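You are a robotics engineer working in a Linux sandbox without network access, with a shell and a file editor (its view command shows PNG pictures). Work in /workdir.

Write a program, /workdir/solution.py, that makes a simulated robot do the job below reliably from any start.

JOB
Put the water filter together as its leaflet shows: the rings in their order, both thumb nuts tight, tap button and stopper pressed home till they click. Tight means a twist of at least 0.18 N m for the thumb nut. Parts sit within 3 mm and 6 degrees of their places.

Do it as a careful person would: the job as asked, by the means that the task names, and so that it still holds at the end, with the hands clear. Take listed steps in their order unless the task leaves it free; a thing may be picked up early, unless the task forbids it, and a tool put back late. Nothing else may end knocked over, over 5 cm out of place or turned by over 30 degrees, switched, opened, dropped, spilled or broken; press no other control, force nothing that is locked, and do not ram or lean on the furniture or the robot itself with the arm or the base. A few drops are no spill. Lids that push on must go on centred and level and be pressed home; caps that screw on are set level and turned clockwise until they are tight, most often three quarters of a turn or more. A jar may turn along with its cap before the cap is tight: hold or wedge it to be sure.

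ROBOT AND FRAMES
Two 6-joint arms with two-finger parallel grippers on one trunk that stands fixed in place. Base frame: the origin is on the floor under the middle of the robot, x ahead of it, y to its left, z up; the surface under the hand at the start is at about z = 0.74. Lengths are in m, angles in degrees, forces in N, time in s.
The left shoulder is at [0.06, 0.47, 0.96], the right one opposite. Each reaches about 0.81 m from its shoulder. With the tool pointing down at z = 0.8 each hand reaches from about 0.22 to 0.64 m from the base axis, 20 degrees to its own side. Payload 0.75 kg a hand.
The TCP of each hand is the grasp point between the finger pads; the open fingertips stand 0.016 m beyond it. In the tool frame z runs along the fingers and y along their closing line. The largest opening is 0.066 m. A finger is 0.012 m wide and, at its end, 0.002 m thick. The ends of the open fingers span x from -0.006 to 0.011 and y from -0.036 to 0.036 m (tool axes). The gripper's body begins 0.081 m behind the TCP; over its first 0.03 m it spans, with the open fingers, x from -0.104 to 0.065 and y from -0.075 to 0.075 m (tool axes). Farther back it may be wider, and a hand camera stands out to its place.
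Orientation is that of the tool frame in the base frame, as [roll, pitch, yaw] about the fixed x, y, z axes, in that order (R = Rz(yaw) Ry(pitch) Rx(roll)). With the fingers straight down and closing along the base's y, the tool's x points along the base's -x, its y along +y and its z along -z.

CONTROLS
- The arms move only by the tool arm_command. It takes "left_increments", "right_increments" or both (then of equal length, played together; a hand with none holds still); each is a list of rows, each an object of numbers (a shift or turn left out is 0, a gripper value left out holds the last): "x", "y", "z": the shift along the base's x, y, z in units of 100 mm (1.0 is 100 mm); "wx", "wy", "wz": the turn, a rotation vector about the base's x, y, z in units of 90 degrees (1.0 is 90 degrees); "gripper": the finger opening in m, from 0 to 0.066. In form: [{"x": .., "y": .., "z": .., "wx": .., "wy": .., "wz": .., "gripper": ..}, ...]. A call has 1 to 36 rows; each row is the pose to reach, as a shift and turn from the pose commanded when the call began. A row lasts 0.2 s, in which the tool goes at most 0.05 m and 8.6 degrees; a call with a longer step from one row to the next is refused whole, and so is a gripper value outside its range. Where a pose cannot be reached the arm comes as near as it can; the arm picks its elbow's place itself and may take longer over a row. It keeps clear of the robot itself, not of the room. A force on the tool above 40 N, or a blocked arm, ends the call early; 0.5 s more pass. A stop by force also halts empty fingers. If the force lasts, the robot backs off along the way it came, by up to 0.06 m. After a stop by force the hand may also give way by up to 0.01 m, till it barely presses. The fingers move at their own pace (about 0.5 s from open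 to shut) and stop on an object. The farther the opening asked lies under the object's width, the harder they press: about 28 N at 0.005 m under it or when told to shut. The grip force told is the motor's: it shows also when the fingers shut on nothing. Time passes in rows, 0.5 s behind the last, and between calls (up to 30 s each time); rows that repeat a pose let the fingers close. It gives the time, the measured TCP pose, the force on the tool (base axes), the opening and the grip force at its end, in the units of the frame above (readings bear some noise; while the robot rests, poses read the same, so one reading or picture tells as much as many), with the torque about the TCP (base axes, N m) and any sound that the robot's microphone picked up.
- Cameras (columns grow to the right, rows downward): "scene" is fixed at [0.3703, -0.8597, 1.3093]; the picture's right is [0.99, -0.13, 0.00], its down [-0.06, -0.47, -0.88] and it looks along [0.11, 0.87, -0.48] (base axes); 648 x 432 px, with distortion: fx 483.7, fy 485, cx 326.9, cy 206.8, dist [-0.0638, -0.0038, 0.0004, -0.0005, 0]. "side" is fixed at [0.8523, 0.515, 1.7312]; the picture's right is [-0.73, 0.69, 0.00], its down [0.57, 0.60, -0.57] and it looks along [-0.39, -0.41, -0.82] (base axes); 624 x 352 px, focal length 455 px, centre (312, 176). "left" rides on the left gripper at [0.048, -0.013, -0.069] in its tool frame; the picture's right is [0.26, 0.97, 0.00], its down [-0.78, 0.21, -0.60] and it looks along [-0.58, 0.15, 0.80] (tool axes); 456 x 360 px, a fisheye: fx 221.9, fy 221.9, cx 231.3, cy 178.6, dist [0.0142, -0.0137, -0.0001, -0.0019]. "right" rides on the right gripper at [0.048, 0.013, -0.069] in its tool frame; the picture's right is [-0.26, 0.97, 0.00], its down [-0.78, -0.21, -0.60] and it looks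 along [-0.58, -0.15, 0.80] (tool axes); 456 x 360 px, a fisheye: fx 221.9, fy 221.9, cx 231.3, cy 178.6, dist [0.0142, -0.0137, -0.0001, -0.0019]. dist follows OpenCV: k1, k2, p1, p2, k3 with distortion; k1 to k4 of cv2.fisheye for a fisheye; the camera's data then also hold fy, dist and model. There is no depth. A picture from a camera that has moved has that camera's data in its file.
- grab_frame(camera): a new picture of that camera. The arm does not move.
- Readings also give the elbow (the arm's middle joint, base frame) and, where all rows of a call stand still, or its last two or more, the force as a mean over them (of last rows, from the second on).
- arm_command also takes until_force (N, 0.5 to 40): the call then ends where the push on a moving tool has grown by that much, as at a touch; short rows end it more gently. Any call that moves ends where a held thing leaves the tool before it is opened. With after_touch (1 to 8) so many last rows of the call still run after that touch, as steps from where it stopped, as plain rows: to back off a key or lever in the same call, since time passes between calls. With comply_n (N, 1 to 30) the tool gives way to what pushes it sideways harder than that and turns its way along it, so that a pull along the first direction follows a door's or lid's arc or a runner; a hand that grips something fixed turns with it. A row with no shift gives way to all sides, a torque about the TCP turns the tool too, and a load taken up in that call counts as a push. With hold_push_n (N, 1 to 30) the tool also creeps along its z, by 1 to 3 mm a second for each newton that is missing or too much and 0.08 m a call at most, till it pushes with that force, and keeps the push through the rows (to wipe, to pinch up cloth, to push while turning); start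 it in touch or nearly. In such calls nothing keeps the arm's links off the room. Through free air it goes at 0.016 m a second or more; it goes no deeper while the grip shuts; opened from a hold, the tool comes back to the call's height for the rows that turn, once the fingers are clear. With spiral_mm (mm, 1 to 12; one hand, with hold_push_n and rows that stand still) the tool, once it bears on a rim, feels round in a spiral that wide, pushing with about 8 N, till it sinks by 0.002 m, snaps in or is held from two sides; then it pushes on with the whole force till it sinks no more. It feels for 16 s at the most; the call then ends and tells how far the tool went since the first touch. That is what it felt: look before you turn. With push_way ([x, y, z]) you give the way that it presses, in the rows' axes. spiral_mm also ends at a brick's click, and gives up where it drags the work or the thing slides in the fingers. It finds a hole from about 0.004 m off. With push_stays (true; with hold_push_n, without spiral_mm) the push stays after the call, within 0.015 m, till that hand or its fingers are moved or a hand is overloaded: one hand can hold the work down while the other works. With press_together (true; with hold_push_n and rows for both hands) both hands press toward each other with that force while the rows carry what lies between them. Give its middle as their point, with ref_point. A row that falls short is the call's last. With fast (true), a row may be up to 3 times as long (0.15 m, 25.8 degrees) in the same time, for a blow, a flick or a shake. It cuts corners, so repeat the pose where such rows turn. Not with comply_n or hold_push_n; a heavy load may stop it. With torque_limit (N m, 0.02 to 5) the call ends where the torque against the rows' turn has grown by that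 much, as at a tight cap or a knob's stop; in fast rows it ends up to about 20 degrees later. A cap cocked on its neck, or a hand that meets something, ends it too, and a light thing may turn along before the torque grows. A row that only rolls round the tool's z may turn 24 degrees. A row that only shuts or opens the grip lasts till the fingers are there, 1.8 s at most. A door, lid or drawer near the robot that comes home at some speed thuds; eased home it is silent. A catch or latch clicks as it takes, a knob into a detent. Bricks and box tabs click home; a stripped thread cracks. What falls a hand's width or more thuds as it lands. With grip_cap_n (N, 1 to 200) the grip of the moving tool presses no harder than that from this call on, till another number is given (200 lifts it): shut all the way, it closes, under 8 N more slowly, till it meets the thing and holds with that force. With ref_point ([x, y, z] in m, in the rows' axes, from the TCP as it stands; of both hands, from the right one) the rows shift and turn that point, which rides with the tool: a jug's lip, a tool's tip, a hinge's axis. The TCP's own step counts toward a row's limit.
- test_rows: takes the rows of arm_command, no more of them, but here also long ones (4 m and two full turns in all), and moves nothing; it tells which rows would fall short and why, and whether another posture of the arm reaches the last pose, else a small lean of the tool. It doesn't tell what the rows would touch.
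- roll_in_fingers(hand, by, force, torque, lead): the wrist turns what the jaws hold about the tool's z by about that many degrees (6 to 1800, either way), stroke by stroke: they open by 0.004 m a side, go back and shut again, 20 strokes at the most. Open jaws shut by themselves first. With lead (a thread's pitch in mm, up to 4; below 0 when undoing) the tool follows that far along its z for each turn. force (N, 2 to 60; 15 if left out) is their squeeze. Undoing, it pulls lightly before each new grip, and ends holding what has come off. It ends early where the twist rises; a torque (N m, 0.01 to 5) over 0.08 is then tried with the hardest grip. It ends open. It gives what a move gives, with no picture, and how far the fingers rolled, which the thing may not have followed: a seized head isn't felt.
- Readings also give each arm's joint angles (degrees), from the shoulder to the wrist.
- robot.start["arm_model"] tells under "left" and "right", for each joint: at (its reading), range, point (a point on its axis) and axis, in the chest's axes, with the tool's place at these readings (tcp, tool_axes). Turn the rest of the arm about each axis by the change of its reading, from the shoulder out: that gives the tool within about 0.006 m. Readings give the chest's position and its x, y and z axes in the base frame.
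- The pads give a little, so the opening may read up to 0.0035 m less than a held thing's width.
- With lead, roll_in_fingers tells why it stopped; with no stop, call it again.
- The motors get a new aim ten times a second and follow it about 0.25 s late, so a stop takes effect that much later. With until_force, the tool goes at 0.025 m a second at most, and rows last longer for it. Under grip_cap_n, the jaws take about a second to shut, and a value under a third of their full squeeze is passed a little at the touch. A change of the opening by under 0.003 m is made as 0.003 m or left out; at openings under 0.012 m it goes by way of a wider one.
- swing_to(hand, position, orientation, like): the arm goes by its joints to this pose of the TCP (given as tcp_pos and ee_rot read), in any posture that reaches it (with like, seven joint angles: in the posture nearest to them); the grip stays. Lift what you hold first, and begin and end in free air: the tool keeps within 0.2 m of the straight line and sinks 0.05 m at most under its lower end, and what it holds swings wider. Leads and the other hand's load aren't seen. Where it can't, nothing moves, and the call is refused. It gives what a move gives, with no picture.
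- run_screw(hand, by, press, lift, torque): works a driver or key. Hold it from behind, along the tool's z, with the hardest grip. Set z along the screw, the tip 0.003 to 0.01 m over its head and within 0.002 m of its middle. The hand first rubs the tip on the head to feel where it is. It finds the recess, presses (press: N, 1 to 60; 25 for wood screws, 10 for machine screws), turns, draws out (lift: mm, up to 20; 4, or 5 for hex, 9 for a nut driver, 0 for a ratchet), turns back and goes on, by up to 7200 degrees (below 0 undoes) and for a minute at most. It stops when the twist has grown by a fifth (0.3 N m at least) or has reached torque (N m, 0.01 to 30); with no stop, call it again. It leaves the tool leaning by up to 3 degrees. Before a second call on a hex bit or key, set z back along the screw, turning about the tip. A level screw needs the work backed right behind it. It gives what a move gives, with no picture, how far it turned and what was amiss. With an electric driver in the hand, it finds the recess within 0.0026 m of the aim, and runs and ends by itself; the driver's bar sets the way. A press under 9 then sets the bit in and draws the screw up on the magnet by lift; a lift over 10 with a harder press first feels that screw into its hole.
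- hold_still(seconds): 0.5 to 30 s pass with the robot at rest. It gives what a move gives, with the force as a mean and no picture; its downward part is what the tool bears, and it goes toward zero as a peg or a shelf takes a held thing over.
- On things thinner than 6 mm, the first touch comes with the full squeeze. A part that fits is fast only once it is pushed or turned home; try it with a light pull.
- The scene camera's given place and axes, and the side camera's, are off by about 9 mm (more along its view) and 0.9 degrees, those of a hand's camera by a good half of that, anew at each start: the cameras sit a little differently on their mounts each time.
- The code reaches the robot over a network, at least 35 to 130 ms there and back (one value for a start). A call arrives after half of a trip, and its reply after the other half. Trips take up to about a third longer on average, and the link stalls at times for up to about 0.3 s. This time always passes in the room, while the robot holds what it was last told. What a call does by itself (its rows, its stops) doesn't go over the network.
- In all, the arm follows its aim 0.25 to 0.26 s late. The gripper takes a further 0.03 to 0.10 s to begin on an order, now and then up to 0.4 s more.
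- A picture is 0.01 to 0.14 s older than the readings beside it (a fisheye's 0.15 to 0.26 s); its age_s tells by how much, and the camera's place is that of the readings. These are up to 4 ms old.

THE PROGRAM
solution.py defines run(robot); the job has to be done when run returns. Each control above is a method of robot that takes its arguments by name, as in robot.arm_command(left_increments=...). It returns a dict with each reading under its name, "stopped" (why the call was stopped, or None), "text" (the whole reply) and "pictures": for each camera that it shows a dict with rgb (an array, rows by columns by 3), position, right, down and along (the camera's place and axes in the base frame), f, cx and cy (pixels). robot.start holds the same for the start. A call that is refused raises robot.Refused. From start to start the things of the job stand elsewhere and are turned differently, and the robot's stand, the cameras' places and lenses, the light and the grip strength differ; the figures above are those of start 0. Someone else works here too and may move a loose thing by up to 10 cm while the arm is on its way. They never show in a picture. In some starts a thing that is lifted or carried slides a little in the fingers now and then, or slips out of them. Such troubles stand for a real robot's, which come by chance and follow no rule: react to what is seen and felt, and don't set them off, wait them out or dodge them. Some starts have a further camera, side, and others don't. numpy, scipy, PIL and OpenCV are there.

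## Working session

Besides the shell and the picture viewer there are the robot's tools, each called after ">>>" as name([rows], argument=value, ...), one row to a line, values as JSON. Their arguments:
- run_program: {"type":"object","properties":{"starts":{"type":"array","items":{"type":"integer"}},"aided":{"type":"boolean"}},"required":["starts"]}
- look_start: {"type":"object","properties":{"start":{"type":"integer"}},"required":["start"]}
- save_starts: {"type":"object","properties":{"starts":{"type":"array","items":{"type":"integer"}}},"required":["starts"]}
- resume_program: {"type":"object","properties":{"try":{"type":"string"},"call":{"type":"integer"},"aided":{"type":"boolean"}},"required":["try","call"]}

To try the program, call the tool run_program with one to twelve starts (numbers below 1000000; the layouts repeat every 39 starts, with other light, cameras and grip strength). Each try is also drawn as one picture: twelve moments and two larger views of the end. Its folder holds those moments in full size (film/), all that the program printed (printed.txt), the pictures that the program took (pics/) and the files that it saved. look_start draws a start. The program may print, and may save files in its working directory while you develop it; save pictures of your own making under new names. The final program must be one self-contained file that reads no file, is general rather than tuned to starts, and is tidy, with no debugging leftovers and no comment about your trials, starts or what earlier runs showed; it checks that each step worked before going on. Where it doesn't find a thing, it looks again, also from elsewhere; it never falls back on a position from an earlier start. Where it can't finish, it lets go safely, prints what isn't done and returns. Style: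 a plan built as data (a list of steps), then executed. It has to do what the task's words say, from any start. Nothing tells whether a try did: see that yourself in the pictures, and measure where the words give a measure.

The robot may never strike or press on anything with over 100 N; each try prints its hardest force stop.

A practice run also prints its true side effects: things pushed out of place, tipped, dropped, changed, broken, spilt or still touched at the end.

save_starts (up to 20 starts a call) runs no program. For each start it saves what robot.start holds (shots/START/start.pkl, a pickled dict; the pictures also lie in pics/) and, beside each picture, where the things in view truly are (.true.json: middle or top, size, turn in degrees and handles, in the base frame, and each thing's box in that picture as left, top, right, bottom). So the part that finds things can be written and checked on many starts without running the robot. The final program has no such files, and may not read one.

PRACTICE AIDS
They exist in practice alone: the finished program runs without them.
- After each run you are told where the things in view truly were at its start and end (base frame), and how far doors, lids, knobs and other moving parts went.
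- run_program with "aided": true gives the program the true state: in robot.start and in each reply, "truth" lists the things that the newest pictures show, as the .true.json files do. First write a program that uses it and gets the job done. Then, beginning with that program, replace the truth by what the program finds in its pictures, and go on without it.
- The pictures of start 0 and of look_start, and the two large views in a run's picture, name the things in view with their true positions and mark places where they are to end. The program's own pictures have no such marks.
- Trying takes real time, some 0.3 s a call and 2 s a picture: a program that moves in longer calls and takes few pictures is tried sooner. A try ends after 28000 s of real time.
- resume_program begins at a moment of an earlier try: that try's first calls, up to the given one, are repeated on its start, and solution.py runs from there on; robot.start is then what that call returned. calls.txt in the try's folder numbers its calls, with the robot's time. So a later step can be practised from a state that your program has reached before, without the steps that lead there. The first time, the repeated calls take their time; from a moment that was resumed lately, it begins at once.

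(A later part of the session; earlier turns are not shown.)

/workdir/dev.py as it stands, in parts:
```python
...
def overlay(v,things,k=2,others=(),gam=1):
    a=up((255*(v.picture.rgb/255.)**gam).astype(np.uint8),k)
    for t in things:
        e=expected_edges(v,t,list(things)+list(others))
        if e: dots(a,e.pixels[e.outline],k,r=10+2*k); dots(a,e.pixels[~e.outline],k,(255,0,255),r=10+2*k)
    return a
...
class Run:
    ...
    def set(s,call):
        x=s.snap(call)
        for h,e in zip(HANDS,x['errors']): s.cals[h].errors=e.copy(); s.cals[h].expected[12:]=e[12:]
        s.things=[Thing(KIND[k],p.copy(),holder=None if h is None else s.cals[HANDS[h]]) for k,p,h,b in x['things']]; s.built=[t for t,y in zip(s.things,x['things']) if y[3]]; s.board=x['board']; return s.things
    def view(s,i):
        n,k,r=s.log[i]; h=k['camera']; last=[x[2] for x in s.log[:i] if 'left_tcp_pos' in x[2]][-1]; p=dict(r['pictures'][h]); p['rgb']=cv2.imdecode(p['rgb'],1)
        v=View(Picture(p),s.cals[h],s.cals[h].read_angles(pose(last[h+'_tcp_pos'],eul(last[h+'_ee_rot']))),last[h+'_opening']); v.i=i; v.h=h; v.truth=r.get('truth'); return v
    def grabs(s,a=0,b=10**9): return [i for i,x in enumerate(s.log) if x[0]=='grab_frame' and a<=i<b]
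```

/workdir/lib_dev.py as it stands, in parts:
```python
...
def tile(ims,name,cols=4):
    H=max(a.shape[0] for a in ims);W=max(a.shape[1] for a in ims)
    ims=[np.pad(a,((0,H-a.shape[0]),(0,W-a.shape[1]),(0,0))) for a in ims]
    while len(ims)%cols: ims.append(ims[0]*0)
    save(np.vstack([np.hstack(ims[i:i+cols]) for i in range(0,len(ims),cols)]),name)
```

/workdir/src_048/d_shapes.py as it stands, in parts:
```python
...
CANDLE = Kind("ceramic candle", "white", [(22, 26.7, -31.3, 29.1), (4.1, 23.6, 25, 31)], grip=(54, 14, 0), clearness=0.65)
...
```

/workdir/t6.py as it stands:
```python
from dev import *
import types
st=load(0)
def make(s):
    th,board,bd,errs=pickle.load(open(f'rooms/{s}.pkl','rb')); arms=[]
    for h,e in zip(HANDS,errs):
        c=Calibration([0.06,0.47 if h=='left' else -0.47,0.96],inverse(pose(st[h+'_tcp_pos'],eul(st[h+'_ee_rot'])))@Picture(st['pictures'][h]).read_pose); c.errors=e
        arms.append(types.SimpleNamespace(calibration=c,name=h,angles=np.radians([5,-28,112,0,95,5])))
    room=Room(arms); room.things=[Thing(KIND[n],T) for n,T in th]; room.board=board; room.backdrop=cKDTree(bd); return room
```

>>> run_program(starts=[273,275,276,277,281,283,286,287,288,289,291,292])

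```text
start 273: the program ran to its end; ended at 2340 s after 1198 calls; force stops 0; side effects: none; picture: runs/048_start273/film.png
truly, at the start (base frame, m): filter base middle [0.417, 0.096, 0.861], turned -93.0 degrees; rubber seat middle [0.262, 0.379, 0.756], turned 15.0 degrees; mineral ring middle [0.235, 0.287, 0.759], turned 17.0 degrees; upper tank middle [0.547, 0.428, 0.804], turned -121.0 degrees; carbon ring middle [0.443, 0.241, 0.761], turned -71.0 degrees; ceramic candle middle [0.234, 0.073, 0.783], turned 157.0 degrees; rubber seat middle [0.271, -0.223, 0.756], turned -120.0 degrees; mineral ring middle [0.453, -0.323, 0.761], turned -106.0 degrees; carbon ring middle [0.224, -0.136, 0.761], turned 73.0 degrees; sand ring middle [0.356, 0.396, 0.761], turned 104.0 degrees; sand ring middle [0.366, -0.04, 0.761], turned -144.0 degrees; ceramic candle middle [0.301, -0.109, 0.783], turned -176.0 degrees; tank lid middle [0.443, -0.186, 0.769], turned -93.0 degrees; thumb nut middle [0.403, 0.515, 0.76], turned -81.0 degrees; thumb nut middle [0.284, -0.334, 0.76], turned -125.0 degrees; filler stopper middle [0.435, -0.058, 0.764], turned -111.0 degrees
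truly, at the end (base frame, m): filter base middle [0.415, 0.097, 0.861], turned -91.0 degrees; rubber seat middle [0.435, 0.136, 0.889], turned -7.0 degrees; mineral ring middle [0.436, 0.135, 0.903], turned 118.0 degrees; upper tank middle [0.435, 0.097, 0.937], turned -143.0 degrees; carbon ring middle [0.436, 0.135, 0.921], turned 25.0 degrees; ceramic candle middle [0.436, 0.135, 0.925], turned 145.0 degrees; rubber seat middle [0.434, 0.058, 0.889], turned 159.0 degrees; mineral ring middle [0.433, 0.058, 0.903], turned -8.0 degrees; carbon ring middle [0.433, 0.058, 0.921], turned -55.0 degrees; sand ring middle [0.436, 0.136, 0.939], turned 82.0 degrees; ceramic candle middle [0.433, 0.058, 0.925], turned -151.0 degrees; tank lid middle [0.435, 0.097, 0.999], turned 4.0 degrees; thumb nut middle [0.436, 0.136, 0.964], turned 140.0 degrees; thumb nut middle [0.434, 0.058, 0.964], turned -91.0 degrees; filler stopper middle [0.435, 0.097, 1.018], turned -146.0 degrees; tap button middle [0.319, 0.1, 0.823], turned -72.0 degrees
The filter is put together.

start 275: the program ran to its end; ended at 2462 s after 1344 calls; force stops 0; side effects: none; picture: runs/048_start275/film.png
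truly, at the start (base frame, m): filter base middle [0.498, 0.032, 0.861], turned -100.0 degrees; rubber seat middle [0.28, 0.113, 0.756], turned 37.0 degrees; mineral ring middle [0.272, 0.231, 0.761], turned 31.0 degrees; upper tank middle [0.533, 0.369, 0.804], turned -103.0 degrees; carbon ring middle [0.438, 0.185, 0.761], turned 85.0 degrees; ceramic candle middle [0.367, 0.221, 0.783], turned 81.0 degrees; rubber seat middle [0.427, -0.196, 0.756], turned 71.0 degrees; mineral ring middle [0.234, -0.245, 0.758], turned -137.0 degrees; carbon ring middle [0.315, 0.021, 0.761], turned -33.0 degrees; sand ring middle [0.285, 0.366, 0.761], turned 86.0 degrees; sand ring middle [0.528, -0.157, 0.761], turned 31.0 degrees; ceramic candle middle [0.37, -0.107, 0.783], turned -92.0 degrees; tank lid middle [0.432, -0.416, 0.767], turned -16.0 degrees; thumb nut middle [0.348, 0.446, 0.76], turned -57.0 degrees; thumb nut middle [0.25, -0.414, 0.748], turned -129.0 degrees; filler stopper middle [0.46, -0.118, 0.764], turned 15.0 degrees
truly, at the end (base frame, m): filter base middle [0.495, 0.029, 0.861], turned -102.0 degrees; rubber seat middle [0.522, 0.063, 0.889], turned 118.0 degrees; mineral ring middle [0.522, 0.063, 0.903], turned 100.0 degrees; upper tank middle [0.514, 0.025, 0.937], turned -67.0 degrees; ceramic candle middle [0.522, 0.063, 0.925], turned 151.0 degrees; rubber seat middle [0.505, -0.013, 0.889], turned 20.0 degrees; mineral ring middle [0.506, -0.012, 0.903], turned 68.0 degrees; carbon ring middle [0.505, -0.012, 0.921], turned 0.0 degrees; sand ring middle [0.522, 0.063, 0.939], turned 168.0 degrees; sand ring middle [0.506, -0.013, 0.939], turned -8.0 degrees; ceramic candle middle [0.506, -0.013, 0.925], turned -95.0 degrees; tank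 lid middle [0.515, 0.025, 0.999], turned 128.0 degrees; thumb nut middle [0.522, 0.063, 0.964], turned -117.0 degrees; thumb nut middle [0.506, -0.013, 0.964], turned -74.0 degrees; filler stopper middle [0.515, 0.025, 1.018], turned -32.0 degrees; tap button middle [0.4, 0.049, 0.823], turned -180.0 degrees
The filter is put together.

start 276: the program ran to its end; ended at 2408 s after 1257 calls; force stops 0; side effects: none; picture: runs/048_start276/film.png
truly, at the start (base frame, m): filter base middle [0.416, -0.027, 0.861], turned -88.0 degrees; rubber seat middle [0.468, 0.116, 0.756], turned 79.0 degrees; mineral ring middle [0.291, 0.373, 0.761], turned -98.0 degrees; upper tank middle [0.521, 0.278, 0.804], turned 89.0 degrees; carbon ring middle [0.257, 0.216, 0.761], turned -74.0 degrees; ceramic candle middle [0.35, 0.116, 0.783], turned -88.0 degrees; rubber seat middle [0.249, -0.397, 0.756], turned 95.0 degrees; mineral ring middle [0.311, -0.266, 0.761], turned 22.0 degrees; carbon ring middle [0.229, -0.221, 0.758], turned 139.0 degrees; sand ring middle [0.409, 0.402, 0.761], turned 96.0 degrees; sand ring middle [0.247, -0.143, 0.761], turned 141.0 degrees; ceramic candle middle [0.405, -0.161, 0.783], turned -82.0 degrees; tank lid middle [0.465, -0.305, 0.769], turned -88.0 degrees; thumb nut middle [0.208, 0.272, 0.752], turned 156.0 degrees; thumb nut middle [0.312, -0.369, 0.76], turned 138.0 degrees; filler stopper middle [0.562, -0.156, 0.764], turned -36.0 degrees
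truly, at the end (base frame, m): filter base middle [0.42, -0.027, 0.861], turned -88.0 degrees; rubber seat middle [0.438, 0.012, 0.889], turned 66.0 degrees; mineral ring middle [0.439, 0.012, 0.903], turned 142.0 degrees; upper tank middle [0.44, -0.027, 0.937], turned -6.0 degrees; carbon ring middle [0.439, 0.012, 0.921], turned 10.0 degrees; ceramic candle middle [0.439, 0.012, 0.925], turned -134.0 degrees; rubber seat middle [0.44, -0.066, 0.889], turned 18.0 degrees; mineral ring middle [0.441, -0.065, 0.903], turned -32.0 degrees; carbon ring middle [0.441, -0.065, 0.921], turned -92.0 degrees; sand ring middle [0.438, 0.013, 0.939], turned 126.0 degrees; sand ring middle [0.441, -0.065, 0.939], turned 68.0 degrees; ceramic candle middle [0.441, -0.065, 0.925], turned -142.0 degrees; tank lid middle [0.44, -0.027, 0.999], turned -121.0 degrees; thumb nut middle [0.438, 0.012, 0.964], turned -115.0 degrees; thumb nut middle [0.441, -0.066, 0.964], turned -7.0 degrees; filler stopper middle [0.44, -0.027, 1.018], turned -36.0 degrees
The filter is put together.

start 277: the program ran to its end; ended at 2730 s after 1372 calls; force stops 0; side effects: none; picture: runs/048_start277/film.png
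truly, at the start (base frame, m): filter base middle [0.502, -0.056, 0.861], turned -89.0 degrees; rubber seat middle [0.344, 0.216, 0.756], turned -90.0 degrees; mineral ring middle [0.347, 0.324, 0.761], turned 21.0 degrees; upper tank middle [0.512, 0.365, 0.804], turned 160.0 degrees; carbon ring middle [0.243, 0.203, 0.761], turned -110.0 degrees; ceramic candle middle [0.458, 0.184, 0.783], turned 133.0 degrees; rubber seat middle [0.356, -0.311, 0.756], turned -30.0 degrees; mineral ring middle [0.333, -0.161, 0.761], turned -113.0 degrees; carbon ring middle [0.212, -0.05, 0.757], turned -111.0 degrees; sand ring middle [0.243, 0.423, 0.758], turned -14.0 degrees; sand ring middle [0.277, -0.277, 0.761], turned -97.0 degrees; ceramic candle middle [0.276, 0.086, 0.783], turned -66.0 degrees; tank lid middle [0.397, -0.478, 0.768], turned 91.0 degrees; thumb nut middle [0.227, 0.281, 0.752], turned -148.0 degrees; thumb nut middle [0.249, -0.217, 0.76], turned 31.0 degrees; filler stopper middle [0.446, -0.319, 0.764], turned -2.0 degrees
truly, at the end (base frame, m): filter base middle [0.492, -0.05, 0.861], turned -96.0 degrees; rubber seat middle [0.515, -0.013, 0.889], turned 179.0 degrees; mineral ring middle [0.515, -0.013, 0.903], turned -95.0 degrees; upper tank middle [0.512, -0.052, 0.937], turned 43.0 degrees; carbon ring middle [0.515, -0.013, 0.921], turned -23.0 degrees; ceramic candle middle [0.514, -0.013, 0.925], turned 43.0 degrees; rubber seat middle [0.508, -0.091, 0.889], turned 71.0 degrees; mineral ring middle [0.508, -0.091, 0.903], turned -59.0 degrees; carbon ring middle [0.508, -0.091, 0.921], turned 76.0 degrees; sand ring middle [0.516, -0.013, 0.939], turned -177.0 degrees; sand ring middle [0.508, -0.091, 0.939], turned 159.0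 degrees; ceramic candle middle [0.508, -0.09, 0.925], turned -96.0 degrees; tank lid middle [0.512, -0.052, 0.999], turned -124.0 degrees; thumb nut middle [0.515, -0.013, 0.964], turned -158.0 degrees; thumb nut middle [0.507, -0.091, 0.964], turned -174.0 degrees; filler stopper middle [0.512, -0.052, 1.018], turned -51.0 degrees
The filter is put together.

start 281: the program ran to its end; ended at 2307 s after 1227 calls; force stops 0; side effects: none; picture: runs/048_start281/film.png
truly, at the start (base frame, m): filter base middle [0.477, -0.107, 0.861], turned -91.0 degrees; rubber seat middle [0.505, 0.048, 0.756], turned 91.0 degrees; mineral ring middle [0.324, -0.137, 0.761], turned 157.0 degrees; upper tank middle [0.503, 0.357, 0.802], turned -166.0 degrees; carbon ring middle [0.492, 0.16, 0.761], turned -158.0 degrees; ceramic candle middle [0.328, 0.307, 0.783], turned -151.0 degrees; rubber seat middle [0.3, -0.539, 0.756], turned 5.0 degrees; mineral ring middle [0.425, -0.238, 0.761], turned 90.0 degrees; carbon ring middle [0.417, -0.475, 0.761], turned -25.0 degrees; sand ring middle [0.43, 0.101, 0.761], turned 7.0 degrees; sand ring middle [0.346, -0.31, 0.761], turned -52.0 degrees; ceramic candle middle [0.493, -0.241, 0.783], turned -2.0 degrees; tank lid middle [0.57, -0.45, 0.769], turned 5.0 degrees; thumb nut middle [0.31, 0.083, 0.76], turned -47.0 degrees; thumb nut middle [0.442, -0.3, 0.76], turned -159.0 degrees; filler stopper middle [0.368, -0.376, 0.764], turned 68.0 degrees
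truly, at the end (base frame, m): filter base middle [0.478, -0.107, 0.861], turned -92.0 degrees; rubber seat middle [0.498, -0.069, 0.889], turned 30.0 degrees; mineral ring middle [0.498, -0.069, 0.903], turned -158.0 degrees; upper tank middle [0.497, -0.107, 0.937], turned 171.0 degrees; carbon ring middle [0.498, -0.068, 0.921], turned 152.0 degrees; ceramic candle middle [0.498, -0.068, 0.925], turned 90.0 degrees; rubber seat middle [0.496, -0.147, 0.889], turned -176.0 degrees; mineral ring middle [0.497, -0.146, 0.903], turned 112.0 degrees; carbon ring middle [0.496, -0.146, 0.921], turned -51.0 degrees; sand ring middle [0.498, -0.068, 0.939], turned 17.0 degrees; sand ring middle [0.497, -0.146, 0.939], turned -126.0 degrees; ceramic candle middle [0.497, -0.146, 0.925], turned -50.0 degrees; tank lid middle [0.498, -0.107, 0.999], turned -8.0 degrees; thumb nut middle [0.498, -0.068, 0.964], turned -160.0 degrees; thumb nut middle [0.496, -0.146, 0.964], turned 115.0 degrees; filler stopper middle [0.498, -0.107, 1.018], turned -4.0 degrees
The filter is put together.

start 283: the program ran to its end; ended at 2389 s after 1266 calls; force stops 0; side effects: none; picture: runs/048_start283/film.png
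truly, at the start (base frame, m): filter base middle [0.425, 0.051, 0.861], turned -88.0 degrees; rubber seat middle [0.247, 0.144, 0.756], turned -163.0 degrees; mineral ring middle [0.218, 0.473, 0.759], turned 119.0 degrees; upper tank middle [0.572, 0.316, 0.803], turned -132.0 degrees; carbon ring middle [0.309, 0.311, 0.761], turned -154.0 degrees; ceramic candle middle [0.359, 0.194, 0.783], turned -88.0 degrees; rubber seat middle [0.326, -0.277, 0.756], turned 51.0 degrees; mineral ring middle [0.291, -0.386, 0.761], turned -104.0 degrees; carbon ring middle [0.24, -0.194, 0.758], turned -57.0 degrees; sand ring middle [0.303, 0.444, 0.761], turned -66.0 degrees; sand ring middle [0.274, -0.026, 0.761], turned -154.0 degrees; ceramic candle middle [0.537, -0.083, 0.783], turned -126.0 degrees; tank lid middle [0.521, -0.26, 0.769], turned 83.0 degrees; thumb nut middle [0.382, 0.458, 0.76], turned -142.0 degrees; thumb nut middle [0.366, -0.408, 0.754], turned 11.0 degrees; filler stopper middle [0.581, 0.122, 0.753], turned -63.0 degrees
truly, at the end (base frame, m): filter base middle [0.421, 0.053, 0.861], turned -88.0 degrees; rubber seat middle [0.439, 0.093, 0.889], turned -67.0 degrees; upper tank middle [0.441, 0.053, 0.937], turned -144.0 degrees; carbon ring middle [0.439, 0.093, 0.921], turned 86.0 degrees; ceramic candle middle [0.44, 0.092, 0.925], turned -111.0 degrees; rubber seat middle [0.442, 0.016, 0.889], turned -21.0 degrees; mineral ring middle [0.442, 0.015, 0.903], turned -152.0 degrees; carbon ring middle [0.442, 0.016, 0.921], turned 163.0 degrees; sand ring middle [0.439, 0.093, 0.939], turned 139.0 degrees; sand ring middle [0.442, 0.015, 0.939], turned -164.0 degrees; ceramic candle middle [0.443, 0.015, 0.925], turned -126.0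 degrees; tank lid middle [0.441, 0.053, 0.999], turned 59.0 degrees; thumb nut middle [0.439, 0.093, 0.964], turned 28.0 degrees; thumb nut middle [0.443, 0.015, 0.964], turned 76.0 degrees; filler stopper middle [0.441, 0.053, 1.018], turned -40.0 degrees; tap button middle [0.325, 0.049, 0.823], turned 22.0 degrees
The filter is put together.

start 286: the program ran to its end; ended at 3779 s after 1933 calls; force stops 0; side effects: none; picture: runs/048_start286/film.png
truly, at the start (base frame, m): filter base middle [0.423, -0.016, 0.861], turned -93.0 degrees; rubber seat middle [0.343, 0.244, 0.756], turned -140.0 degrees; mineral ring middle [0.388, 0.328, 0.761], turned -6.0 degrees; upper tank middle [0.542, 0.218, 0.804], turned -82.0 degrees; carbon ring middle [0.257, 0.237, 0.761], turned 65.0 degrees; ceramic candle middle [0.244, 0.421, 0.778], turned 21.0 degrees; rubber seat middle [0.263, -0.301, 0.756], turned 156.0 degrees; mineral ring middle [0.223, -0.461, 0.756], turned 135.0 degrees; carbon ring middle [0.265, -0.043, 0.761], turned -33.0 degrees; sand ring middle [0.385, 0.415, 0.761], turned -9.0 degrees; sand ring middle [0.275, -0.12, 0.761], turned -93.0 degrees; ceramic candle middle [0.247, -0.21, 0.783], turned 71.0 degrees; tank lid middle [0.492, -0.373, 0.769], turned -69.0 degrees; thumb nut middle [0.461, 0.352, 0.76], turned -96.0 degrees; thumb nut middle [0.313, -0.234, 0.76], turned 54.0 degrees; filler stopper middle [0.42, -0.168, 0.764], turned 27.0 degrees
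truly, at the end (base frame, m): filter base middle [0.339, -0.021, 0.861], turned -92.0 degrees; rubber seat middle [0.36, 0.017, 0.889], turned -128.0 degrees; mineral ring middle [0.36, 0.017, 0.903], turned -24.0 degrees; upper tank middle [0.359, -0.022, 0.937], turned -155.0 degrees; carbon ring middle [0.36, 0.017, 0.921], turned 136.0 degrees; ceramic candle middle [0.356, -0.061, 0.925], turned 84.0 degrees; rubber seat middle [0.356, -0.061, 0.889], turned 170.0 degrees; mineral ring middle [0.356, -0.06, 0.903], turned -59.0 degrees; carbon ring middle [0.356, -0.06, 0.921], turned -153.0 degrees; sand ring middle [0.359, 0.017, 0.939], turned 16.0 degrees; sand ring middle [0.356, -0.06, 0.939], turned 147.0 degrees; ceramic candle middle [0.36, 0.017, 0.925], turned 47.0 degrees; tank lid middle [0.359, -0.022, 0.999], turned 16.0 degrees; thumb nut middle [0.36, 0.017, 0.964], turned 163.0 degrees; thumb nut middle [0.356, -0.061, 0.964], turned -14.0 degrees; filler stopper middle [0.359, -0.022, 1.018], turned 27.0 degrees
The filter is put together.

start 287: the program ran to its end; ended at 2513 s after 1281 calls; force stops 0; side effects: none; picture: runs/048_start287/film.png
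truly, at the start (base frame, m): filter base middle [0.462, -0.053, 0.861], turned -91.0 degrees; rubber seat middle [0.4, 0.082, 0.756], turned 165.0 degrees; mineral ring middle [0.365, 0.167, 0.761], turned -30.0 degrees; upper tank middle [0.539, 0.252, 0.804], turned 58.0 degrees; carbon ring middle [0.503, 0.072, 0.761], turned -168.0 degrees; ceramic candle middle [0.396, -0.188, 0.783], turned 77.0 degrees; rubber seat middle [0.266, -0.399, 0.754], turned 57.0 degrees; mineral ring middle [0.266, -0.313, 0.758], turned 111.0 degrees; carbon ring middle [0.324, -0.202, 0.761], turned -12.0 degrees; sand ring middle [0.319, 0.333, 0.761], turned 38.0 degrees; sand ring middle [0.468, -0.19, 0.761], turned -165.0 degrees; ceramic candle middle [0.287, -0.104, 0.783], turned -115.0 degrees; tank lid middle [0.543, -0.393, 0.769], turned -123.0 degrees; thumb nut middle [0.325, 0.401, 0.751], turned 90.0 degrees; thumb nut middle [0.364, -0.31, 0.76], turned 133.0 degrees; filler stopper middle [0.62, -0.214, 0.753], turned -88.0 degrees
truly, at the end (base frame, m): filter base middle [0.46, -0.053, 0.861], turned -91.0 degrees; rubber seat middle [0.481, -0.015, 0.889], turned 113.0 degrees; mineral ring middle [0.481, -0.015, 0.903], turned -91.0 degrees; upper tank middle [0.48, -0.054, 0.937], turned -35.0 degrees; carbon ring middle [0.48, -0.015, 0.921], turned -145.0 degrees; ceramic candle middle [0.479, -0.092, 0.925], turned 29.0 degrees; rubber seat middle [0.479, -0.093, 0.889], turned -65.0 degrees; mineral ring middle [0.479, -0.092, 0.903], turned -49.0 degrees; carbon ring middle [0.479, -0.092, 0.921], turned 60.0 degrees; sand ring middle [0.481, -0.014, 0.939], turned -70.0 degrees; ceramic candle middle [0.481, -0.014, 0.925], turned -127.0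 degrees; tank lid middle [0.48, -0.053, 0.999], turned -27.0 degrees; thumb nut middle [0.48, -0.014, 0.964], turned -102.0 degrees; thumb nut middle [0.479, -0.092, 0.964], turned 160.0 degrees; filler stopper middle [0.48, -0.053, 1.018], turned -42.0 degrees; tap button middle [0.364, -0.051, 0.823], turned -106.0 degrees
The filter is put together.

start 288: the program ran to its end; ended at 2482 s after 1259 calls; force stops 0; side effects: none; picture: runs/048_start288/film.png
truly, at the start (base frame, m): filter base middle [0.46, -0.035, 0.861], turned -90.0 degrees; rubber seat middle [0.272, 0.028, 0.756], turned -172.0 degrees; mineral ring middle [0.472, 0.216, 0.761], turned 48.0 degrees; upper tank middle [0.529, 0.366, 0.804], turned -180.0 degrees; carbon ring middle [0.567, 0.179, 0.761], turned 38.0 degrees; ceramic candle middle [0.399, 0.11, 0.783], turned -90.0 degrees; rubber seat middle [0.363, -0.272, 0.756], turned 92.0 degrees; mineral ring middle [0.472, -0.175, 0.761], turned 35.0 degrees; carbon ring middle [0.282, -0.304, 0.761], turned -106.0 degrees; sand ring middle [0.262, 0.129, 0.756], turned 35.0 degrees; sand ring middle [0.344, -0.171, 0.761], turned -135.0 degrees; ceramic candle middle [0.277, -0.084, 0.783], turned 178.0 degrees; tank lid middle [0.528, -0.347, 0.769], turned 15.0 degrees; thumb nut middle [0.376, 0.332, 0.76], turned 152.0 degrees; thumb nut middle [0.329, -0.492, 0.748], turned 109.0 degrees; filler stopper middle [0.618, -0.077, 0.753], turned 70.0 degrees
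truly, at the end (base frame, m): filter base middle [0.412, -0.037, 0.861], turned -93.0 degrees; rubber seat middle [0.434, 0.002, 0.889], turned -65.0 degrees; mineral ring middle [0.434, 0.002, 0.903], turned -28.0 degrees; upper tank middle [0.432, -0.037, 0.937], turned 75.0 degrees; carbon ring middle [0.434, 0.001, 0.921], turned -2.0 degrees; ceramic candle middle [0.434, 0.001, 0.925], turned -45.0 degrees; rubber seat middle [0.429, -0.077, 0.889], turned 113.0 degrees; mineral ring middle [0.43, -0.076, 0.903], turned 20.0 degrees; carbon ring middle [0.43, -0.076, 0.921], turned 168.0 degrees; sand ring middle [0.434, 0.001, 0.939], turned 159.0 degrees; sand ring middle [0.43, -0.076, 0.939], turned -90.0 degrees; ceramic candle middle [0.43, -0.076, 0.925], turned 105.0 degrees; tank lid middle [0.432, -0.037, 0.999], turned 87.0 degrees; thumb nut middle [0.433, 0.001, 0.964], turned -45.0 degrees; thumb nut middle [0.429, -0.077, 0.964], turned -14.0 degrees; filler stopper middle [0.432, -0.037, 1.018], turned 93.0 degrees
The filter is put together.

start 289: the program ran to its end; ended at 2268 s after 1177 calls; force stops 0; side effects: none; picture: runs/048_start289/film.png
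truly, at the start (base frame, m): filter base middle [0.409, 0.071, 0.861], turned -89.0 degrees; rubber seat middle [0.229, 0.05, 0.756], turned -82.0 degrees; mineral ring middle [0.337, 0.476, 0.761], turned 166.0 degrees; upper tank middle [0.557, 0.352, 0.804], turned -74.0 degrees; carbon ring middle [0.268, 0.489, 0.761], turned -66.0 degrees; ceramic candle middle [0.346, 0.215, 0.783], turned -89.0 degrees; rubber seat middle [0.444, -0.363, 0.756], turned -104.0 degrees; mineral ring middle [0.215, -0.289, 0.756], turned 150.0 degrees; carbon ring middle [0.349, -0.386, 0.756], turned -38.0 degrees; sand ring middle [0.288, 0.333, 0.761], turned 164.0 degrees; sand ring middle [0.257, 0.23, 0.761], turned 150.0 degrees; ceramic candle middle [0.35, -0.075, 0.783], turned -89.0 degrees; tank lid middle [0.452, -0.209, 0.769], turned -89.0 degrees; thumb nut middle [0.419, 0.523, 0.751], turned 84.0 degrees; thumb nut middle [0.261, -0.345, 0.76], turned 7.0 degrees; filler stopper middle [0.314, -0.205, 0.764], turned 44.0 degrees
truly, at the end (base frame, m): filter base middle [0.406, 0.074, 0.861], turned -88.0 degrees; rubber seat middle [0.424, 0.113, 0.889], turned 51.0 degrees; mineral ring middle [0.424, 0.113, 0.903], turned 121.0 degrees; upper tank middle [0.426, 0.074, 0.937], turned -121.0 degrees; carbon ring middle [0.424, 0.114, 0.921], turned -28.0 degrees; ceramic candle middle [0.424, 0.114, 0.925], turned -108.0 degrees; rubber seat middle [0.426, 0.036, 0.889], turned 5.0 degrees; mineral ring middle [0.426, 0.036, 0.903], turned 16.0 degrees; carbon ring middle [0.426, 0.036, 0.921], turned 106.0 degrees; sand ring middle [0.424, 0.114, 0.939], turned 152.0 degrees; sand ring middle [0.426, 0.036, 0.939], turned -100.0 degrees; ceramic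 candle middle [0.427, 0.035, 0.925], turned -127.0 degrees; tank lid middle [0.426, 0.074, 0.999], turned 7.0 degrees; thumb nut middle [0.426, 0.035, 0.964], turned -145.0 degrees; filler stopper middle [0.426, 0.074, 1.018], turned -28.0 degrees; tap button middle [0.309, 0.071, 0.823], turned 120.0 degrees
The filter is put together.

start 291: the program ran to its end; ended at 2229 s after 1148 calls; force stops 0; side effects: none; picture: runs/048_start291/film.png
truly, at the start (base frame, m): filter base middle [0.46, -0.115, 0.861], turned -88.0 degrees; rubber seat middle [0.29, -0.128, 0.756], turned 116.0 degrees; mineral ring middle [0.263, 0.081, 0.759], turned 121.0 degrees; upper tank middle [0.571, 0.154, 0.804], turned -177.0 degrees; carbon ring middle [0.45, 0.324, 0.761], turned 167.0 degrees; ceramic candle middle [0.354, 0.061, 0.783], turned 14.0 degrees; rubber seat middle [0.286, -0.495, 0.756], turned -125.0 degrees; mineral ring middle [0.377, -0.577, 0.755], turned 109.0 degrees; carbon ring middle [0.4, -0.441, 0.761], turned 73.0 degrees; sand ring middle [0.316, 0.278, 0.761], turned -5.0 degrees; sand ring middle [0.264, -0.034, 0.758], turned -154.0 degrees; ceramic candle middle [0.398, -0.28, 0.783], turned 77.0 degrees; tank lid middle [0.547, -0.393, 0.769], turned -179.0 degrees; thumb nut middle [0.356, 0.142, 0.76], turned -165.0 degrees; thumb nut middle [0.523, -0.535, 0.76], turned 157.0 degrees; filler stopper middle [0.571, -0.236, 0.764], turned -171.0 degrees
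truly, at the end (base frame, m): filter base middle [0.459, -0.115, 0.861], turned -89.0 degrees; rubber seat middle [0.477, -0.076, 0.889], turned 164.0 degrees; mineral ring middle [0.477, -0.076, 0.903], turned -12.0 degrees; upper tank middle [0.478, -0.115, 0.937], turned 180.0 degrees; carbon ring middle [0.477, -0.076, 0.921], turned -147.0 degrees; ceramic candle middle [0.477, -0.076, 0.925], turned 13.0 degrees; rubber seat middle [0.478, -0.154, 0.889], turned -89.0 degrees; mineral ring middle [0.479, -0.154, 0.903], turned -142.0 degrees; carbon ring middle [0.479, -0.154, 0.921], turned 110.0 degrees; sand ring middle [0.477, -0.076, 0.939], turned -102.0 degrees; sand ring middle [0.479, -0.154, 0.939], turned 78.0 degrees; ceramic candle middle [0.479, -0.154, 0.925], turned 75.0 degrees; tank lid middle [0.479, -0.114, 0.999], turned -155.0 degrees; thumb nut middle [0.479, -0.154, 0.964], turned 133.0 degrees; filler stopper middle [0.479, -0.114, 1.018], turned 154.0 degrees; tap button middle [0.362, -0.117, 0.823], turned -110.0 degrees
The filter is put together.

start 292: the program ran to its end; ended at 2547 s after 1288 calls; force stops 0; side effects: none; picture: runs/048_start292/film.png
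truly, at the start (base frame, m): filter base middle [0.412, 0.072, 0.861], turned -89.0 degrees; rubber seat middle [0.22, 0.224, 0.755], turned 10.0 degrees; mineral ring middle [0.304, 0.246, 0.761], turned 129.0 degrees; upper tank middle [0.446, 0.353, 0.804], turned -89.0 degrees; carbon ring middle [0.431, 0.512, 0.761], turned 51.0 degrees; ceramic candle middle [0.252, 0.033, 0.783], turned 132.0 degrees; rubber seat middle [0.277, -0.292, 0.756], turned -89.0 degrees; mineral ring middle [0.303, -0.221, 0.761], turned 49.0 degrees; carbon ring middle [0.221, -0.057, 0.758], turned -83.0 degrees; sand ring middle [0.24, 0.356, 0.761], turned -130.0 degrees; sand ring middle [0.27, 0.106, 0.761], turned 177.0 degrees; ceramic candle middle [0.384, -0.354, 0.783], turned 130.0 degrees; tank lid middle [0.457, -0.207, 0.769], turned -89.0 degrees; thumb nut middle [0.306, 0.52, 0.753], turned -56.0 degrees; thumb nut middle [0.275, -0.355, 0.76], turned -151.0 degrees; filler stopper middle [0.5, -0.076, 0.764], turned 55.0 degrees
truly, at the end (base frame, m): filter base middle [0.408, 0.075, 0.861], turned -89.0 degrees; rubber seat middle [0.427, 0.115, 0.889], turned 108.0 degrees; mineral ring middle [0.427, 0.114, 0.903], turned 115.0 degrees; upper tank middle [0.428, 0.075, 0.937], turned -147.0 degrees; carbon ring middle [0.427, 0.114, 0.921], turned -34.0 degrees; ceramic candle middle [0.427, 0.114, 0.925], turned 154.0 degrees; rubber seat middle [0.428, 0.037, 0.889], turned -161.0 degrees; mineral ring middle [0.428, 0.037, 0.903], turned 133.0 degrees; carbon ring middle [0.428, 0.037, 0.921], turned 54.0 degrees; sand ring middle [0.427, 0.115, 0.939], turned -23.0 degrees; sand ring middle [0.428, 0.037, 0.939], turned -160.0 degrees; ceramic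 candle middle [0.428, 0.037, 0.925], turned -121.0 degrees; tank lid middle [0.428, 0.075, 0.999], turned 8.0 degrees; thumb nut middle [0.427, 0.114, 0.964], turned 101.0 degrees; thumb nut middle [0.428, 0.036, 0.964], turned 72.0 degrees; filler stopper middle [0.428, 0.075, 1.018], turned 31.0 degrees
The filter is put together.
```

```bash
cd /workdir && python summ.py 048 | cut -c1-900; cat dry_a.out dry_b.out | wc -l; grep -h FAIL dry_a.out dry_b.out | cut -c1-330; grep -h "X(" dry_a.out dry_b.out | grep -v FAIL | cut -c1-260
```

```text
048_start273 t:thum@751 s14 T s T s B | t:thum-@888 s9 T s T s B | f:lid@1070 B L. || last p:fill cpu 159.9
048_start275 f:btn@70 S L. | f:thum@664 L... L. | t:thum@796 s22 T s T s T s B | t:thum-@971 s19 T s T s T s | f:uppe@1137 L.... | f:lid@1210 B L. || last p:fill cpu 168.1
048_start276 f:mine@256 ? L. | f:thum-@696 L. L... B L.. | t:thum@814 s12 T s T s B | t:thum-@936 s18 T s T s B | f:lid@1138 B L. || last p:fill cpu 166.57
048_start277 t:thum@720 s18 T s T s B | t:thum-@889 s20 T s T s !(  3 (right hand): the held thing left the tool; th) X(right arm was stopped: stopped in row ) B T s T s B | f:uppe@1156 L...... | f:lid@1247 B L. || last p:fill cpu 159.6
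048_start281 f:btn@71 L. L. | f:sand-@511 L.... | t:thum@748 s9 T s T s | t:thum-@855 s16 T s T s B | f:uppe@1003 S L.. | f:lid@1083 B L. || last p:fill cpu 158.39
048_start283 f:rubb@151 L. L.. | f:carb-@445 L.... | t:thum@802 s18 T s T s B | t:thum-@970 s9 T s T s B | f:lid@1136 B L. || last p:fill cpu 158.21
048_start286 fetch_early@70 F D B D F S B S | f:sand@547 L..... | f:cera@674 !(  7 (right hand): the held thing left the tool; th) X(right arm was stopped: stopped in row ) B ? ? ? ? ? X(ceramic candle is no longer where it w) B B L.. L... L. | f:cera-@1129 ? ? ? ? ? ? ? ? ? ? ? ? ? ? | t:thum@1519 s9 T s T s | t:thum-@1626 s9 T s T s B | f:lid@1802 B L. || last p:fill cpu 354.69
048_start287 fetch_early@70 F S | f:btn@95 L.... | f:rubb-@215 L.... | f:thum-@710 L... L.. B L.. | t:thum@832 s14 T s T s | t:thum-@957 s19 T s T s B | f:lid@1151 B L. || last p:fill cpu 166.97
048_start288 fetch_early@71 F D F S B S | f:cera@591 L.... | t:thum@796 s9 T s T s B | t:thum-@920 s17 T s T s B | f:lid@1130 B L.. || last p:fill cpu 182.94
048_start289 f:mine@225 L..... | t:thum@748 s15 T s T s B | t:thum-@891 s9 T s T s B | f:lid@1052 B L. || last p:fill cpu 157.58
048_start291 f:btn@71 L.... | f:carb-@383 ? L. | t:thum@692 s9 T s T s | t:thum-@801 s16 T s T s | f:uppe@938 S B L.. | f:lid@1036 B L. || last p:fill cpu 167.22
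048_start292 f:carb@356 X(carbon ring does not lie well in finge) S B ? L... | t:thum@844 s16 T s T s B | t:thum-@994 s9 T s T s B | f:lid@1162 B L. || last p:fill cpu 175.83
2
```

```bash
cd /workdir; cat dry_a.out dry_b.out | cut -c1-300; ps aux | grep dry.py | cut -c1-130; uptime; ls -la --time-style=full-iso runs/048_start273/out.txt runs/048_start292/out.txt dry_a.out dry_b.out
```

```text
bash: line 389: setsid: command not found
bash: line 389: setsid: command not found
agent    15887  0.0  0.0   4320  2656 ?        S    16:49   0:00 grep dry.py
 16:49:45 up 16:46,  0 users,  load average: 0.03, 0.04, 0.03
-rw-r--r-- 1 agent agent    47 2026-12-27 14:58:21.895476836 +0000 dry_a.out
-rw-r--r-- 1 agent agent    47 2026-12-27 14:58:21.895476836 +0000 dry_b.out
-rw-r--r-- 1 agent agent 16072 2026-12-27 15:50:14.535625640 +0000 runs/048_start273/out.txt
-rw-r--r-- 1 agent agent 17005 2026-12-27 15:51:52.777037692 +0000 runs/048_start292/out.txt
```

```bash
cd /workdir && awk '/^fit .* candle/{p=1} /^fit .* nut/{p=0} p' runs/048_start286/out.txt | grep -v "close_in\|see_in_hand" | cut -c1-190 | head -120
```

```text
fit [674 1204s] fit a ceramic candle 39
  search [674 1204s] 
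  rec 0.5824 ceramic candle[246.2, -212.1, 783.1]t0
  =inspect ceramic candle[246.2, -212.1, 783.1]t0 from ceramic candle[246.4, -211.9, 783.3]t0  
  =plan_move right lean0 c0.2 ->FINAL  
  pick [679 1218s] ceramic candle[246.2, -212.1, 783.1]t0 right lean0 c0.2 ->FINAL
  !! 696 None stopped in row 7 (right hand): the held thing left the tool; the commanded pose is now the measured one
  XX fit Stopped the right arm was stopped: stopped in row 7 (right hand): the held thing left the tool; the commanded pose is now the measured one
recover [697 1242s] 
find_base_again [700 1246s] 
  =measure_base  True [358.  -26.7] 177.2 a0.55 
search [714 1292s] base tap button rubber seat mineral ring carbon ring sand ring ceramic candle thumb nut upper tank tank lid filler stopper
fit [720 1304s] fit a ceramic candle 39
  search [720 1304s] 
  rec 0.4198 ceramic candle[262.7, -244.0, 789.2]t128
  =inspect  from ceramic candle[260.0, -244.5, 765.4]t102  
  search [724 1315s] base tap button rubber seat mineral ring carbon ring sand ring ceramic candle thumb nut upper tank tank lid filler stopper
    rec 0.3993 ceramic candle[194.7, -376.2, 789.5]t75
    =inspect  from ceramic candle[199.1, -383.4, 777.9]t48  
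    rec 0.1163 ceramic candle[365.0, -141.6, 791.2]t116
    =inspect  from ceramic candle[364.3, -134.5, 800.1]t169  
    rec 0.4446 ceramic candle[215.0, -427.0, 778.8]t120
    =inspect  from ceramic candle[209.0, -430.6, 791.3]t47  
    rec 0.3186 ceramic candle[223.8, -131.7, 781.2]t126
    =inspect  from ceramic candle[230.2, -122.4, 779.9]t128  
  search [772 1441s] 
  rec 0.786 ceramic candle[215.3, 417.1, 780.1]t114
  =inspect ceramic candle[215.3, 417.1, 780.1]t114 from ceramic candle[202.5, 417.2, 764.6]t155  
  =plan_move left lean48 c0.4 ->FINAL  
  pick [776 1453s] ceramic candle[215.3, 417.1, 780.1]t114 left lean48 c0.4 ->FINAL
    XX pick Trouble the ceramic candle is no longer where it was
recover [778 1458s] 
find_base_again [781 1462s] 
  =measure_base  True [358.1 -27.1] 177.2 a0.53 
fit [794 1506s] fit a ceramic candle 39
  search [794 1506s] 
  rec 0.5998 ceramic candle[220.7, 415.3, 784.9]t121
  =inspect ceramic candle[220.7, 415.3, 784.9]t121 from ceramic candle[215.3, 417.1, 780.1]t114  
  =plan_move left lean50 c3.3 ->FINAL  
  pick [799 1518s] ceramic candle[220.7, 415.3, 784.9]t121 left lean50 c3.3 ->FINAL
  =base_stands  False a0.00 
  find_base_again [822 1552s] 
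    =measure_base  True [358.4 -26.8] 177.3 a0.47 
  line_up [834 1586s] left fit a ceramic candle 39
  =lower 0.05696  
  line_up [860 1622s] left fit a ceramic candle 39
  =lower 0.04321  
  line_up [895 1657s] left fit a ceramic candle 39
  =lower 0.04308  
  line_up [912 1676s] left fit a ceramic candle 39
  =lower 0.04139  
  line_up [935 1700s] left fit a ceramic candle 39
  =lower 0.04293  
  line_up [951 1718s] left fit a ceramic candle 39
  =lower 0.04225  
  line_up [966 1735s] left fit a ceramic candle 39
    XX line_up Trouble the ceramic candle cannot be put down as it lies in the fingers
recover [966 1735s] 
  set_down [968 1737s] left
    =lower -0.001859  
find_base_again [975 1753s] 
  =measure_base  True [358.  -26.7] 177.1 a0.50 
fit [989 1796s] fit a ceramic candle 39
  search [989 1796s] 
  rec 0.3093 ceramic candle[381.0, 182.2, 783.3]t0
  =inspect  from ceramic candle[384.6, 186.2, 766.1]t4  
  search [994 1811s] base tap button rubber seat mineral ring carbon ring sand ring ceramic candle thumb nut upper tank tank lid filler stopper
  search [1000 1825s] 
  rec 0.3345 ceramic candle[195.3, 129.4, 783.4]t115
  =inspect  from ceramic candle[200.6, 130.6, 757.1]t92  
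  search [1004 1835s] base tap button rubber seat mineral ring carbon ring sand ring ceramic candle thumb nut upper tank tank lid filler stopper
  search [1010 1849s] 
  rec 0.5782 ceramic candle[378.0, 179.7, 783.0]t180
  =inspect ceramic candle[378.0, 179.7, 783.0]t180 from ceramic candle[377.3, 179.8, 783.0]t180  
  =plan_move left lean48 c2.1 ->([0.37, 0.31, 0.78], 90)  cpu22
  pick [1014 1860s] ceramic candle[378.0, 179.7, 783.0]t180 left lean48 c2.1 ->([0.37, 0.31, 0.78], 90)
  set_down [1032 1908s] left
    =lower 0.01996  
  rec 0.955 ceramic candle[372.2, 314.1, 779.1]t91
  =inspect ceramic candle[372.2, 314.1, 779.1]t91 from ceramic candle[367.2, 313.7, 778.6]t90  
  =plan_move left lean55 c0.7 ->FINAL  
  pick [1044 1932s] ceramic candle[372.2, 314.1, 779.1]t91 left lean55 c0.7 ->FINAL
  =base_stands  True a0.63 
  line_up [1063 1965s] left fit a ceramic candle 39
  =lower 0.01586  
  =base_stands  True a0.61 
  line_up [1091 1998s] left fit a ceramic candle 39
  =lower 0.0005396  
  =check  1 miss[-0.6 -0.7  0. ] a0.76  
fit [1129 2039s] fit a ceramic candle -39
  search [1129 2039s] 
  rec 0.2536 ceramic candle[234.4, 407.1, 764.4]t119
  =inspect  from ceramic candle[244.1, 418.1, 778.9]t17  
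  search [1134 2052s] base tap button rubber seat mineral ring carbon ring sand ring ceramic candle thumb nut upper tank tank lid filler stopper
    rec 0.4031 ceramic candle[222.9, 184.6, 775.8]t133
    =inspect  from ceramic candle[219.8, 183.2, 774.6]t86  
    rec 0.3968 ceramic candle[275.0, 205.8, 791.8]t133
    =inspect  from ceramic candle[269.7, 194.6, 785.7]t157  
    rec 0.3437 ceramic candle[420.7, 396.2, 772.5]t74
    =inspect  from ceramic candle[422.7, 397.1, 793.4]t32  
    rec 0.01276 ceramic candle[389.0, 201.8, 783.0]t180
    =inspect  from ceramic candle[387.7, 205.1, 783.0]t180  
  search [1175 2150s] 
  rec 0.2025 ceramic candle[227.5, -489.7, 762.3]t89
  =inspect  from ceramic candle[222.9, -484.3, 777.7]t132  
  search [1179 2166s] base tap button rubber seat mineral ring carbon ring sand ring ceramic candle thumb nut upper tank tank lid filler stopper
    rec 0.3753 ceramic candle[418.5, -616.0, 775.1]t72
    =inspect  from ceramic candle[419.4, -606.6, 763.3]t100  
    rec 0.1363 ceramic candle[386.2, -290.2, 773.6]t126
    =inspect  from ceramic candle[385.1, -291.0, 779.3]t120  
    rec 0.2485 ceramic candle[244.0, -340.7, 796.4]t81
    =inspect  from ceramic candle[238.5, -343.3, 792.8]t124  
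    rec 0.3602 ceramic candle[243.6, -390.0, 790.1]t83
    =inspect  from ceramic candle[244.0, -396.9, 778.0]t94  
    rec 0.3885 ceramic candle[431.4, 395.1, 773.0]t75
    =inspect  from ceramic candle[438.2, 398.1, 777.3]t89  
    rec 0.1884 ceramic candle[381.8, -286.3, 786.7]t122
    =inspect  from ceramic candle[379.7, -298.7, 786.2]t121  
    rec 0.4191 ceramic candle[243.7, -393.8, 784.7]t82
    =inspect  from ceramic candle[242.1, -399.7, 774.0]t94  
```

```bash
cd /workdir && export OMP_NUM_THREADS=1 OPENBLAS_NUM_THREADS=1; (nohup nice -n 19 python dry.py $(seq 0 2 99) > dry_a.out 2>&1 &) ; awk '/^fit .* candle/{p=1} /^fit .* nut/{p=0} p' runs/048_start286/out.txt | grep -v "close_in\|see_in_hand" | cut -c1-190 | tail -n +121; grep -n "candle" runs/048_start286/out.txt | head -5 | cut -c1-200; python - <<'E'
from dev import *
R=Run('runs/048_start286'); print(R.grabs(674,825))
for i in range(690,700):
    n,k,r=R.log[i]
    if 'right_tcp_pos' in r: print(i,r['time'],r['right_tcp_pos'],r['right_opening'],r.get('heard'),len(k.get('right_increments',[])))
E
```

```text
    rec 0.3807 ceramic candle[409.8, 364.5, 789.2]t120
    =inspect  from ceramic candle[412.0, 359.7, 793.4]t51  
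  search [1287 2400s] 
  rec 0.876 ceramic candle[210.5, -124.1, 773.6]t109
  =inspect ceramic candle[210.5, -124.1, 773.6]t109 from ceramic candle[212.0, -124.3, 773.5]t73  
  =plan_move right lean29 c2.1 ->([0.33, -0.36, 0.78], 90)  cpu22
  pick [1293 2427s] ceramic candle[210.5, -124.1, 773.6]t109 right lean29 c2.1 ->([0.33, -0.36, 0.78], 90)
  set_down [1313 2485s] right
    =lower 0.02091  
  rec 0.7453 ceramic candle[331.6, -360.8, 779.7]t92
  =inspect ceramic candle[331.6, -360.8, 779.7]t92 from ceramic candle[328.4, -360.9, 779.6]t90  
  =plan_move right lean56 c0.5 ->FINAL  
  pick [1325 2517s] ceramic candle[331.6, -360.8, 779.7]t92 right lean56 c0.5 ->FINAL
  =base_stands  True a0.66 
  line_up [1344 2547s] right fit a ceramic candle -39
  =lower 0.01787  
  =base_stands  True a0.64 
  line_up [1363 2570s] right fit a ceramic candle -39
  =lower 0.018  
  find_base_again [1383 2595s] 
    =measure_base  True [357.7 -26.7] 177.2 a0.46 
  line_up [1394 2625s] right fit a ceramic candle -39
  =lower 0.01771  
  line_up [1413 2659s] right fit a ceramic candle -39
  =lower 0.0009514  
  =check  1 miss[-0.2  0.5  0. ] a0.83  
2:  search [70 178s] base tap button rubber seat mineral ring carbon ring sand ring ceramic candle thumb nut upper tank tank lid filler stopper
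190:fit [674 1204s] fit a ceramic candle 39
192:  rec 0.5824 ceramic candle[246.2, -212.1, 783.1]t0
193:  =inspect ceramic candle[246.2, -212.1, 783.1]t0 from ceramic candle[246.4, -211.9, 783.3]t0  
195:  pick [679 1218s] ceramic candle[246.2, -212.1, 783.1]t0 right lean0 c0.2 ->FINAL
[676, 678, 680, 695, 701, 704, 707, 710, 713, 715, 717, 719, 721, 723, 725, 727, 731, 735, 737, 739, 742, 744, 746, 750, 754, 757, 759, 761, 763, 765, 767, 769, 771, 773, 775, 777, 782, 785, 787, 790, 793, 796, 798, 800, 818, 821]
690 1234.4 [0.2472, -0.2089, 0.8129] 0.0661 None 1
691 1235.1 [0.2469, -0.2093, 0.8112] 0.0661 None 1
692 1235.9 [0.2467, -0.2092, 0.8097] 0.0661 None 1
693 1237.2 [0.2465, -0.2091, 0.8096] 0.0536 None 3
694 1239.4 [0.2451, -0.2092, 0.8524] 0.0536 None 7
696 1242.2 [0.2983, -0.1367, 0.9965] 0.0 None 17
697 1243.1 [0.2983, -0.1367, 0.9965] 0.0 None 2
698 1244.5 [0.2988, -0.136, 0.9966] 0.0122 None 3
699 1246.0 [0.2988, -0.136, 1.0148] 0.0122 None 4
```

View /workdir/runs/048_start286/film.png

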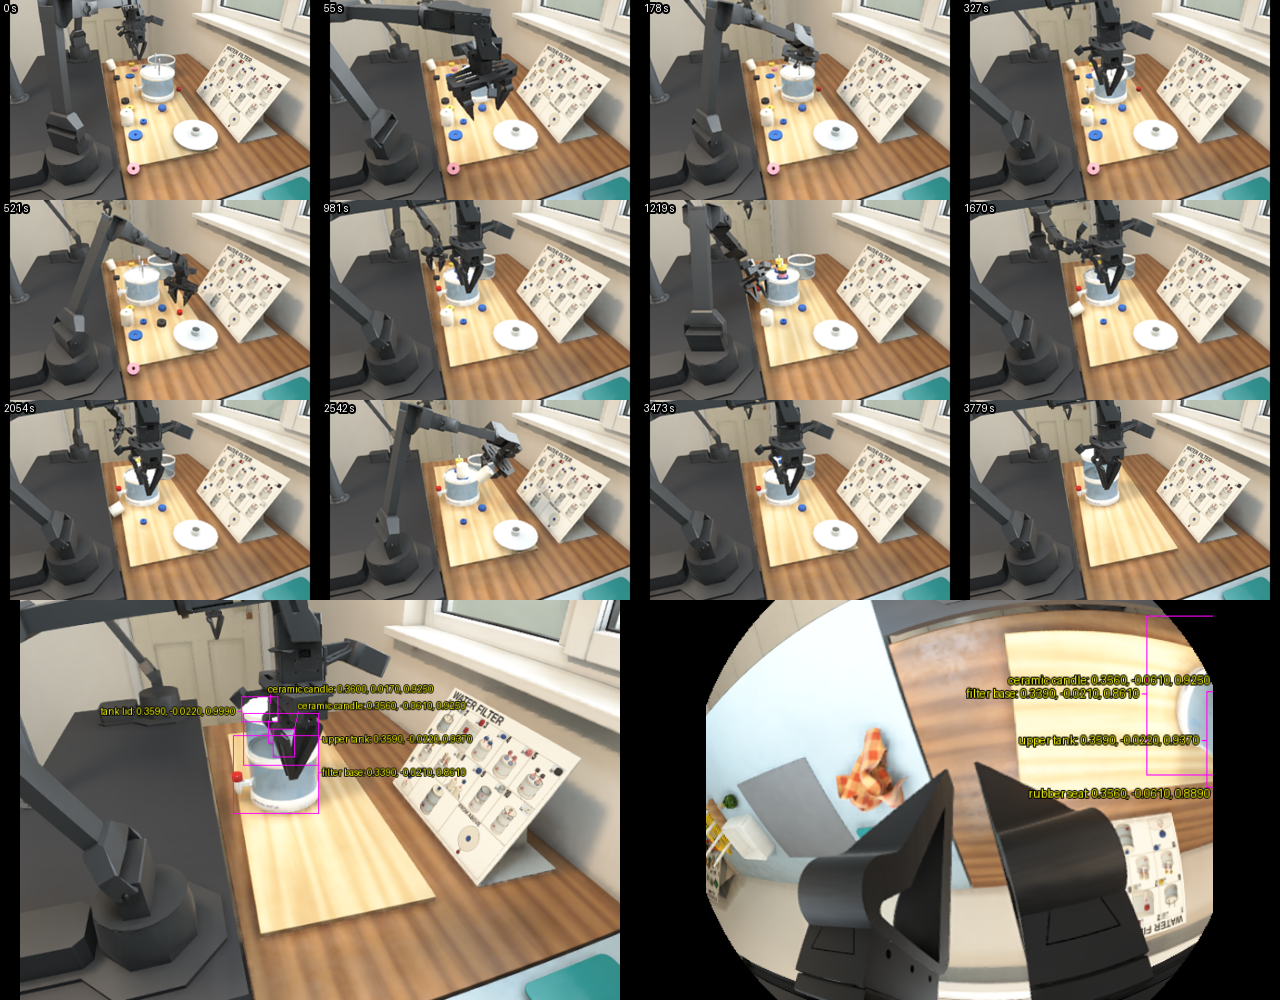

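```bash
cd /workdir && python - <<'E'
from dev import *
R=Run('runs/048_start286'); ims=[]
for i in (676,715,717,719,769,771,773,775,777,796,798,800):
    T=R.set(i+1); v=R.view(i); a=overlay(v,[t for t in T if t.kind is CANDLE],k=1); cv2.putText(a,str(i),(5,20),0,0.6,(255,255,0),2); ims.append(a)
tile(ims,'a',3)
E
```

```text
(no output)
```

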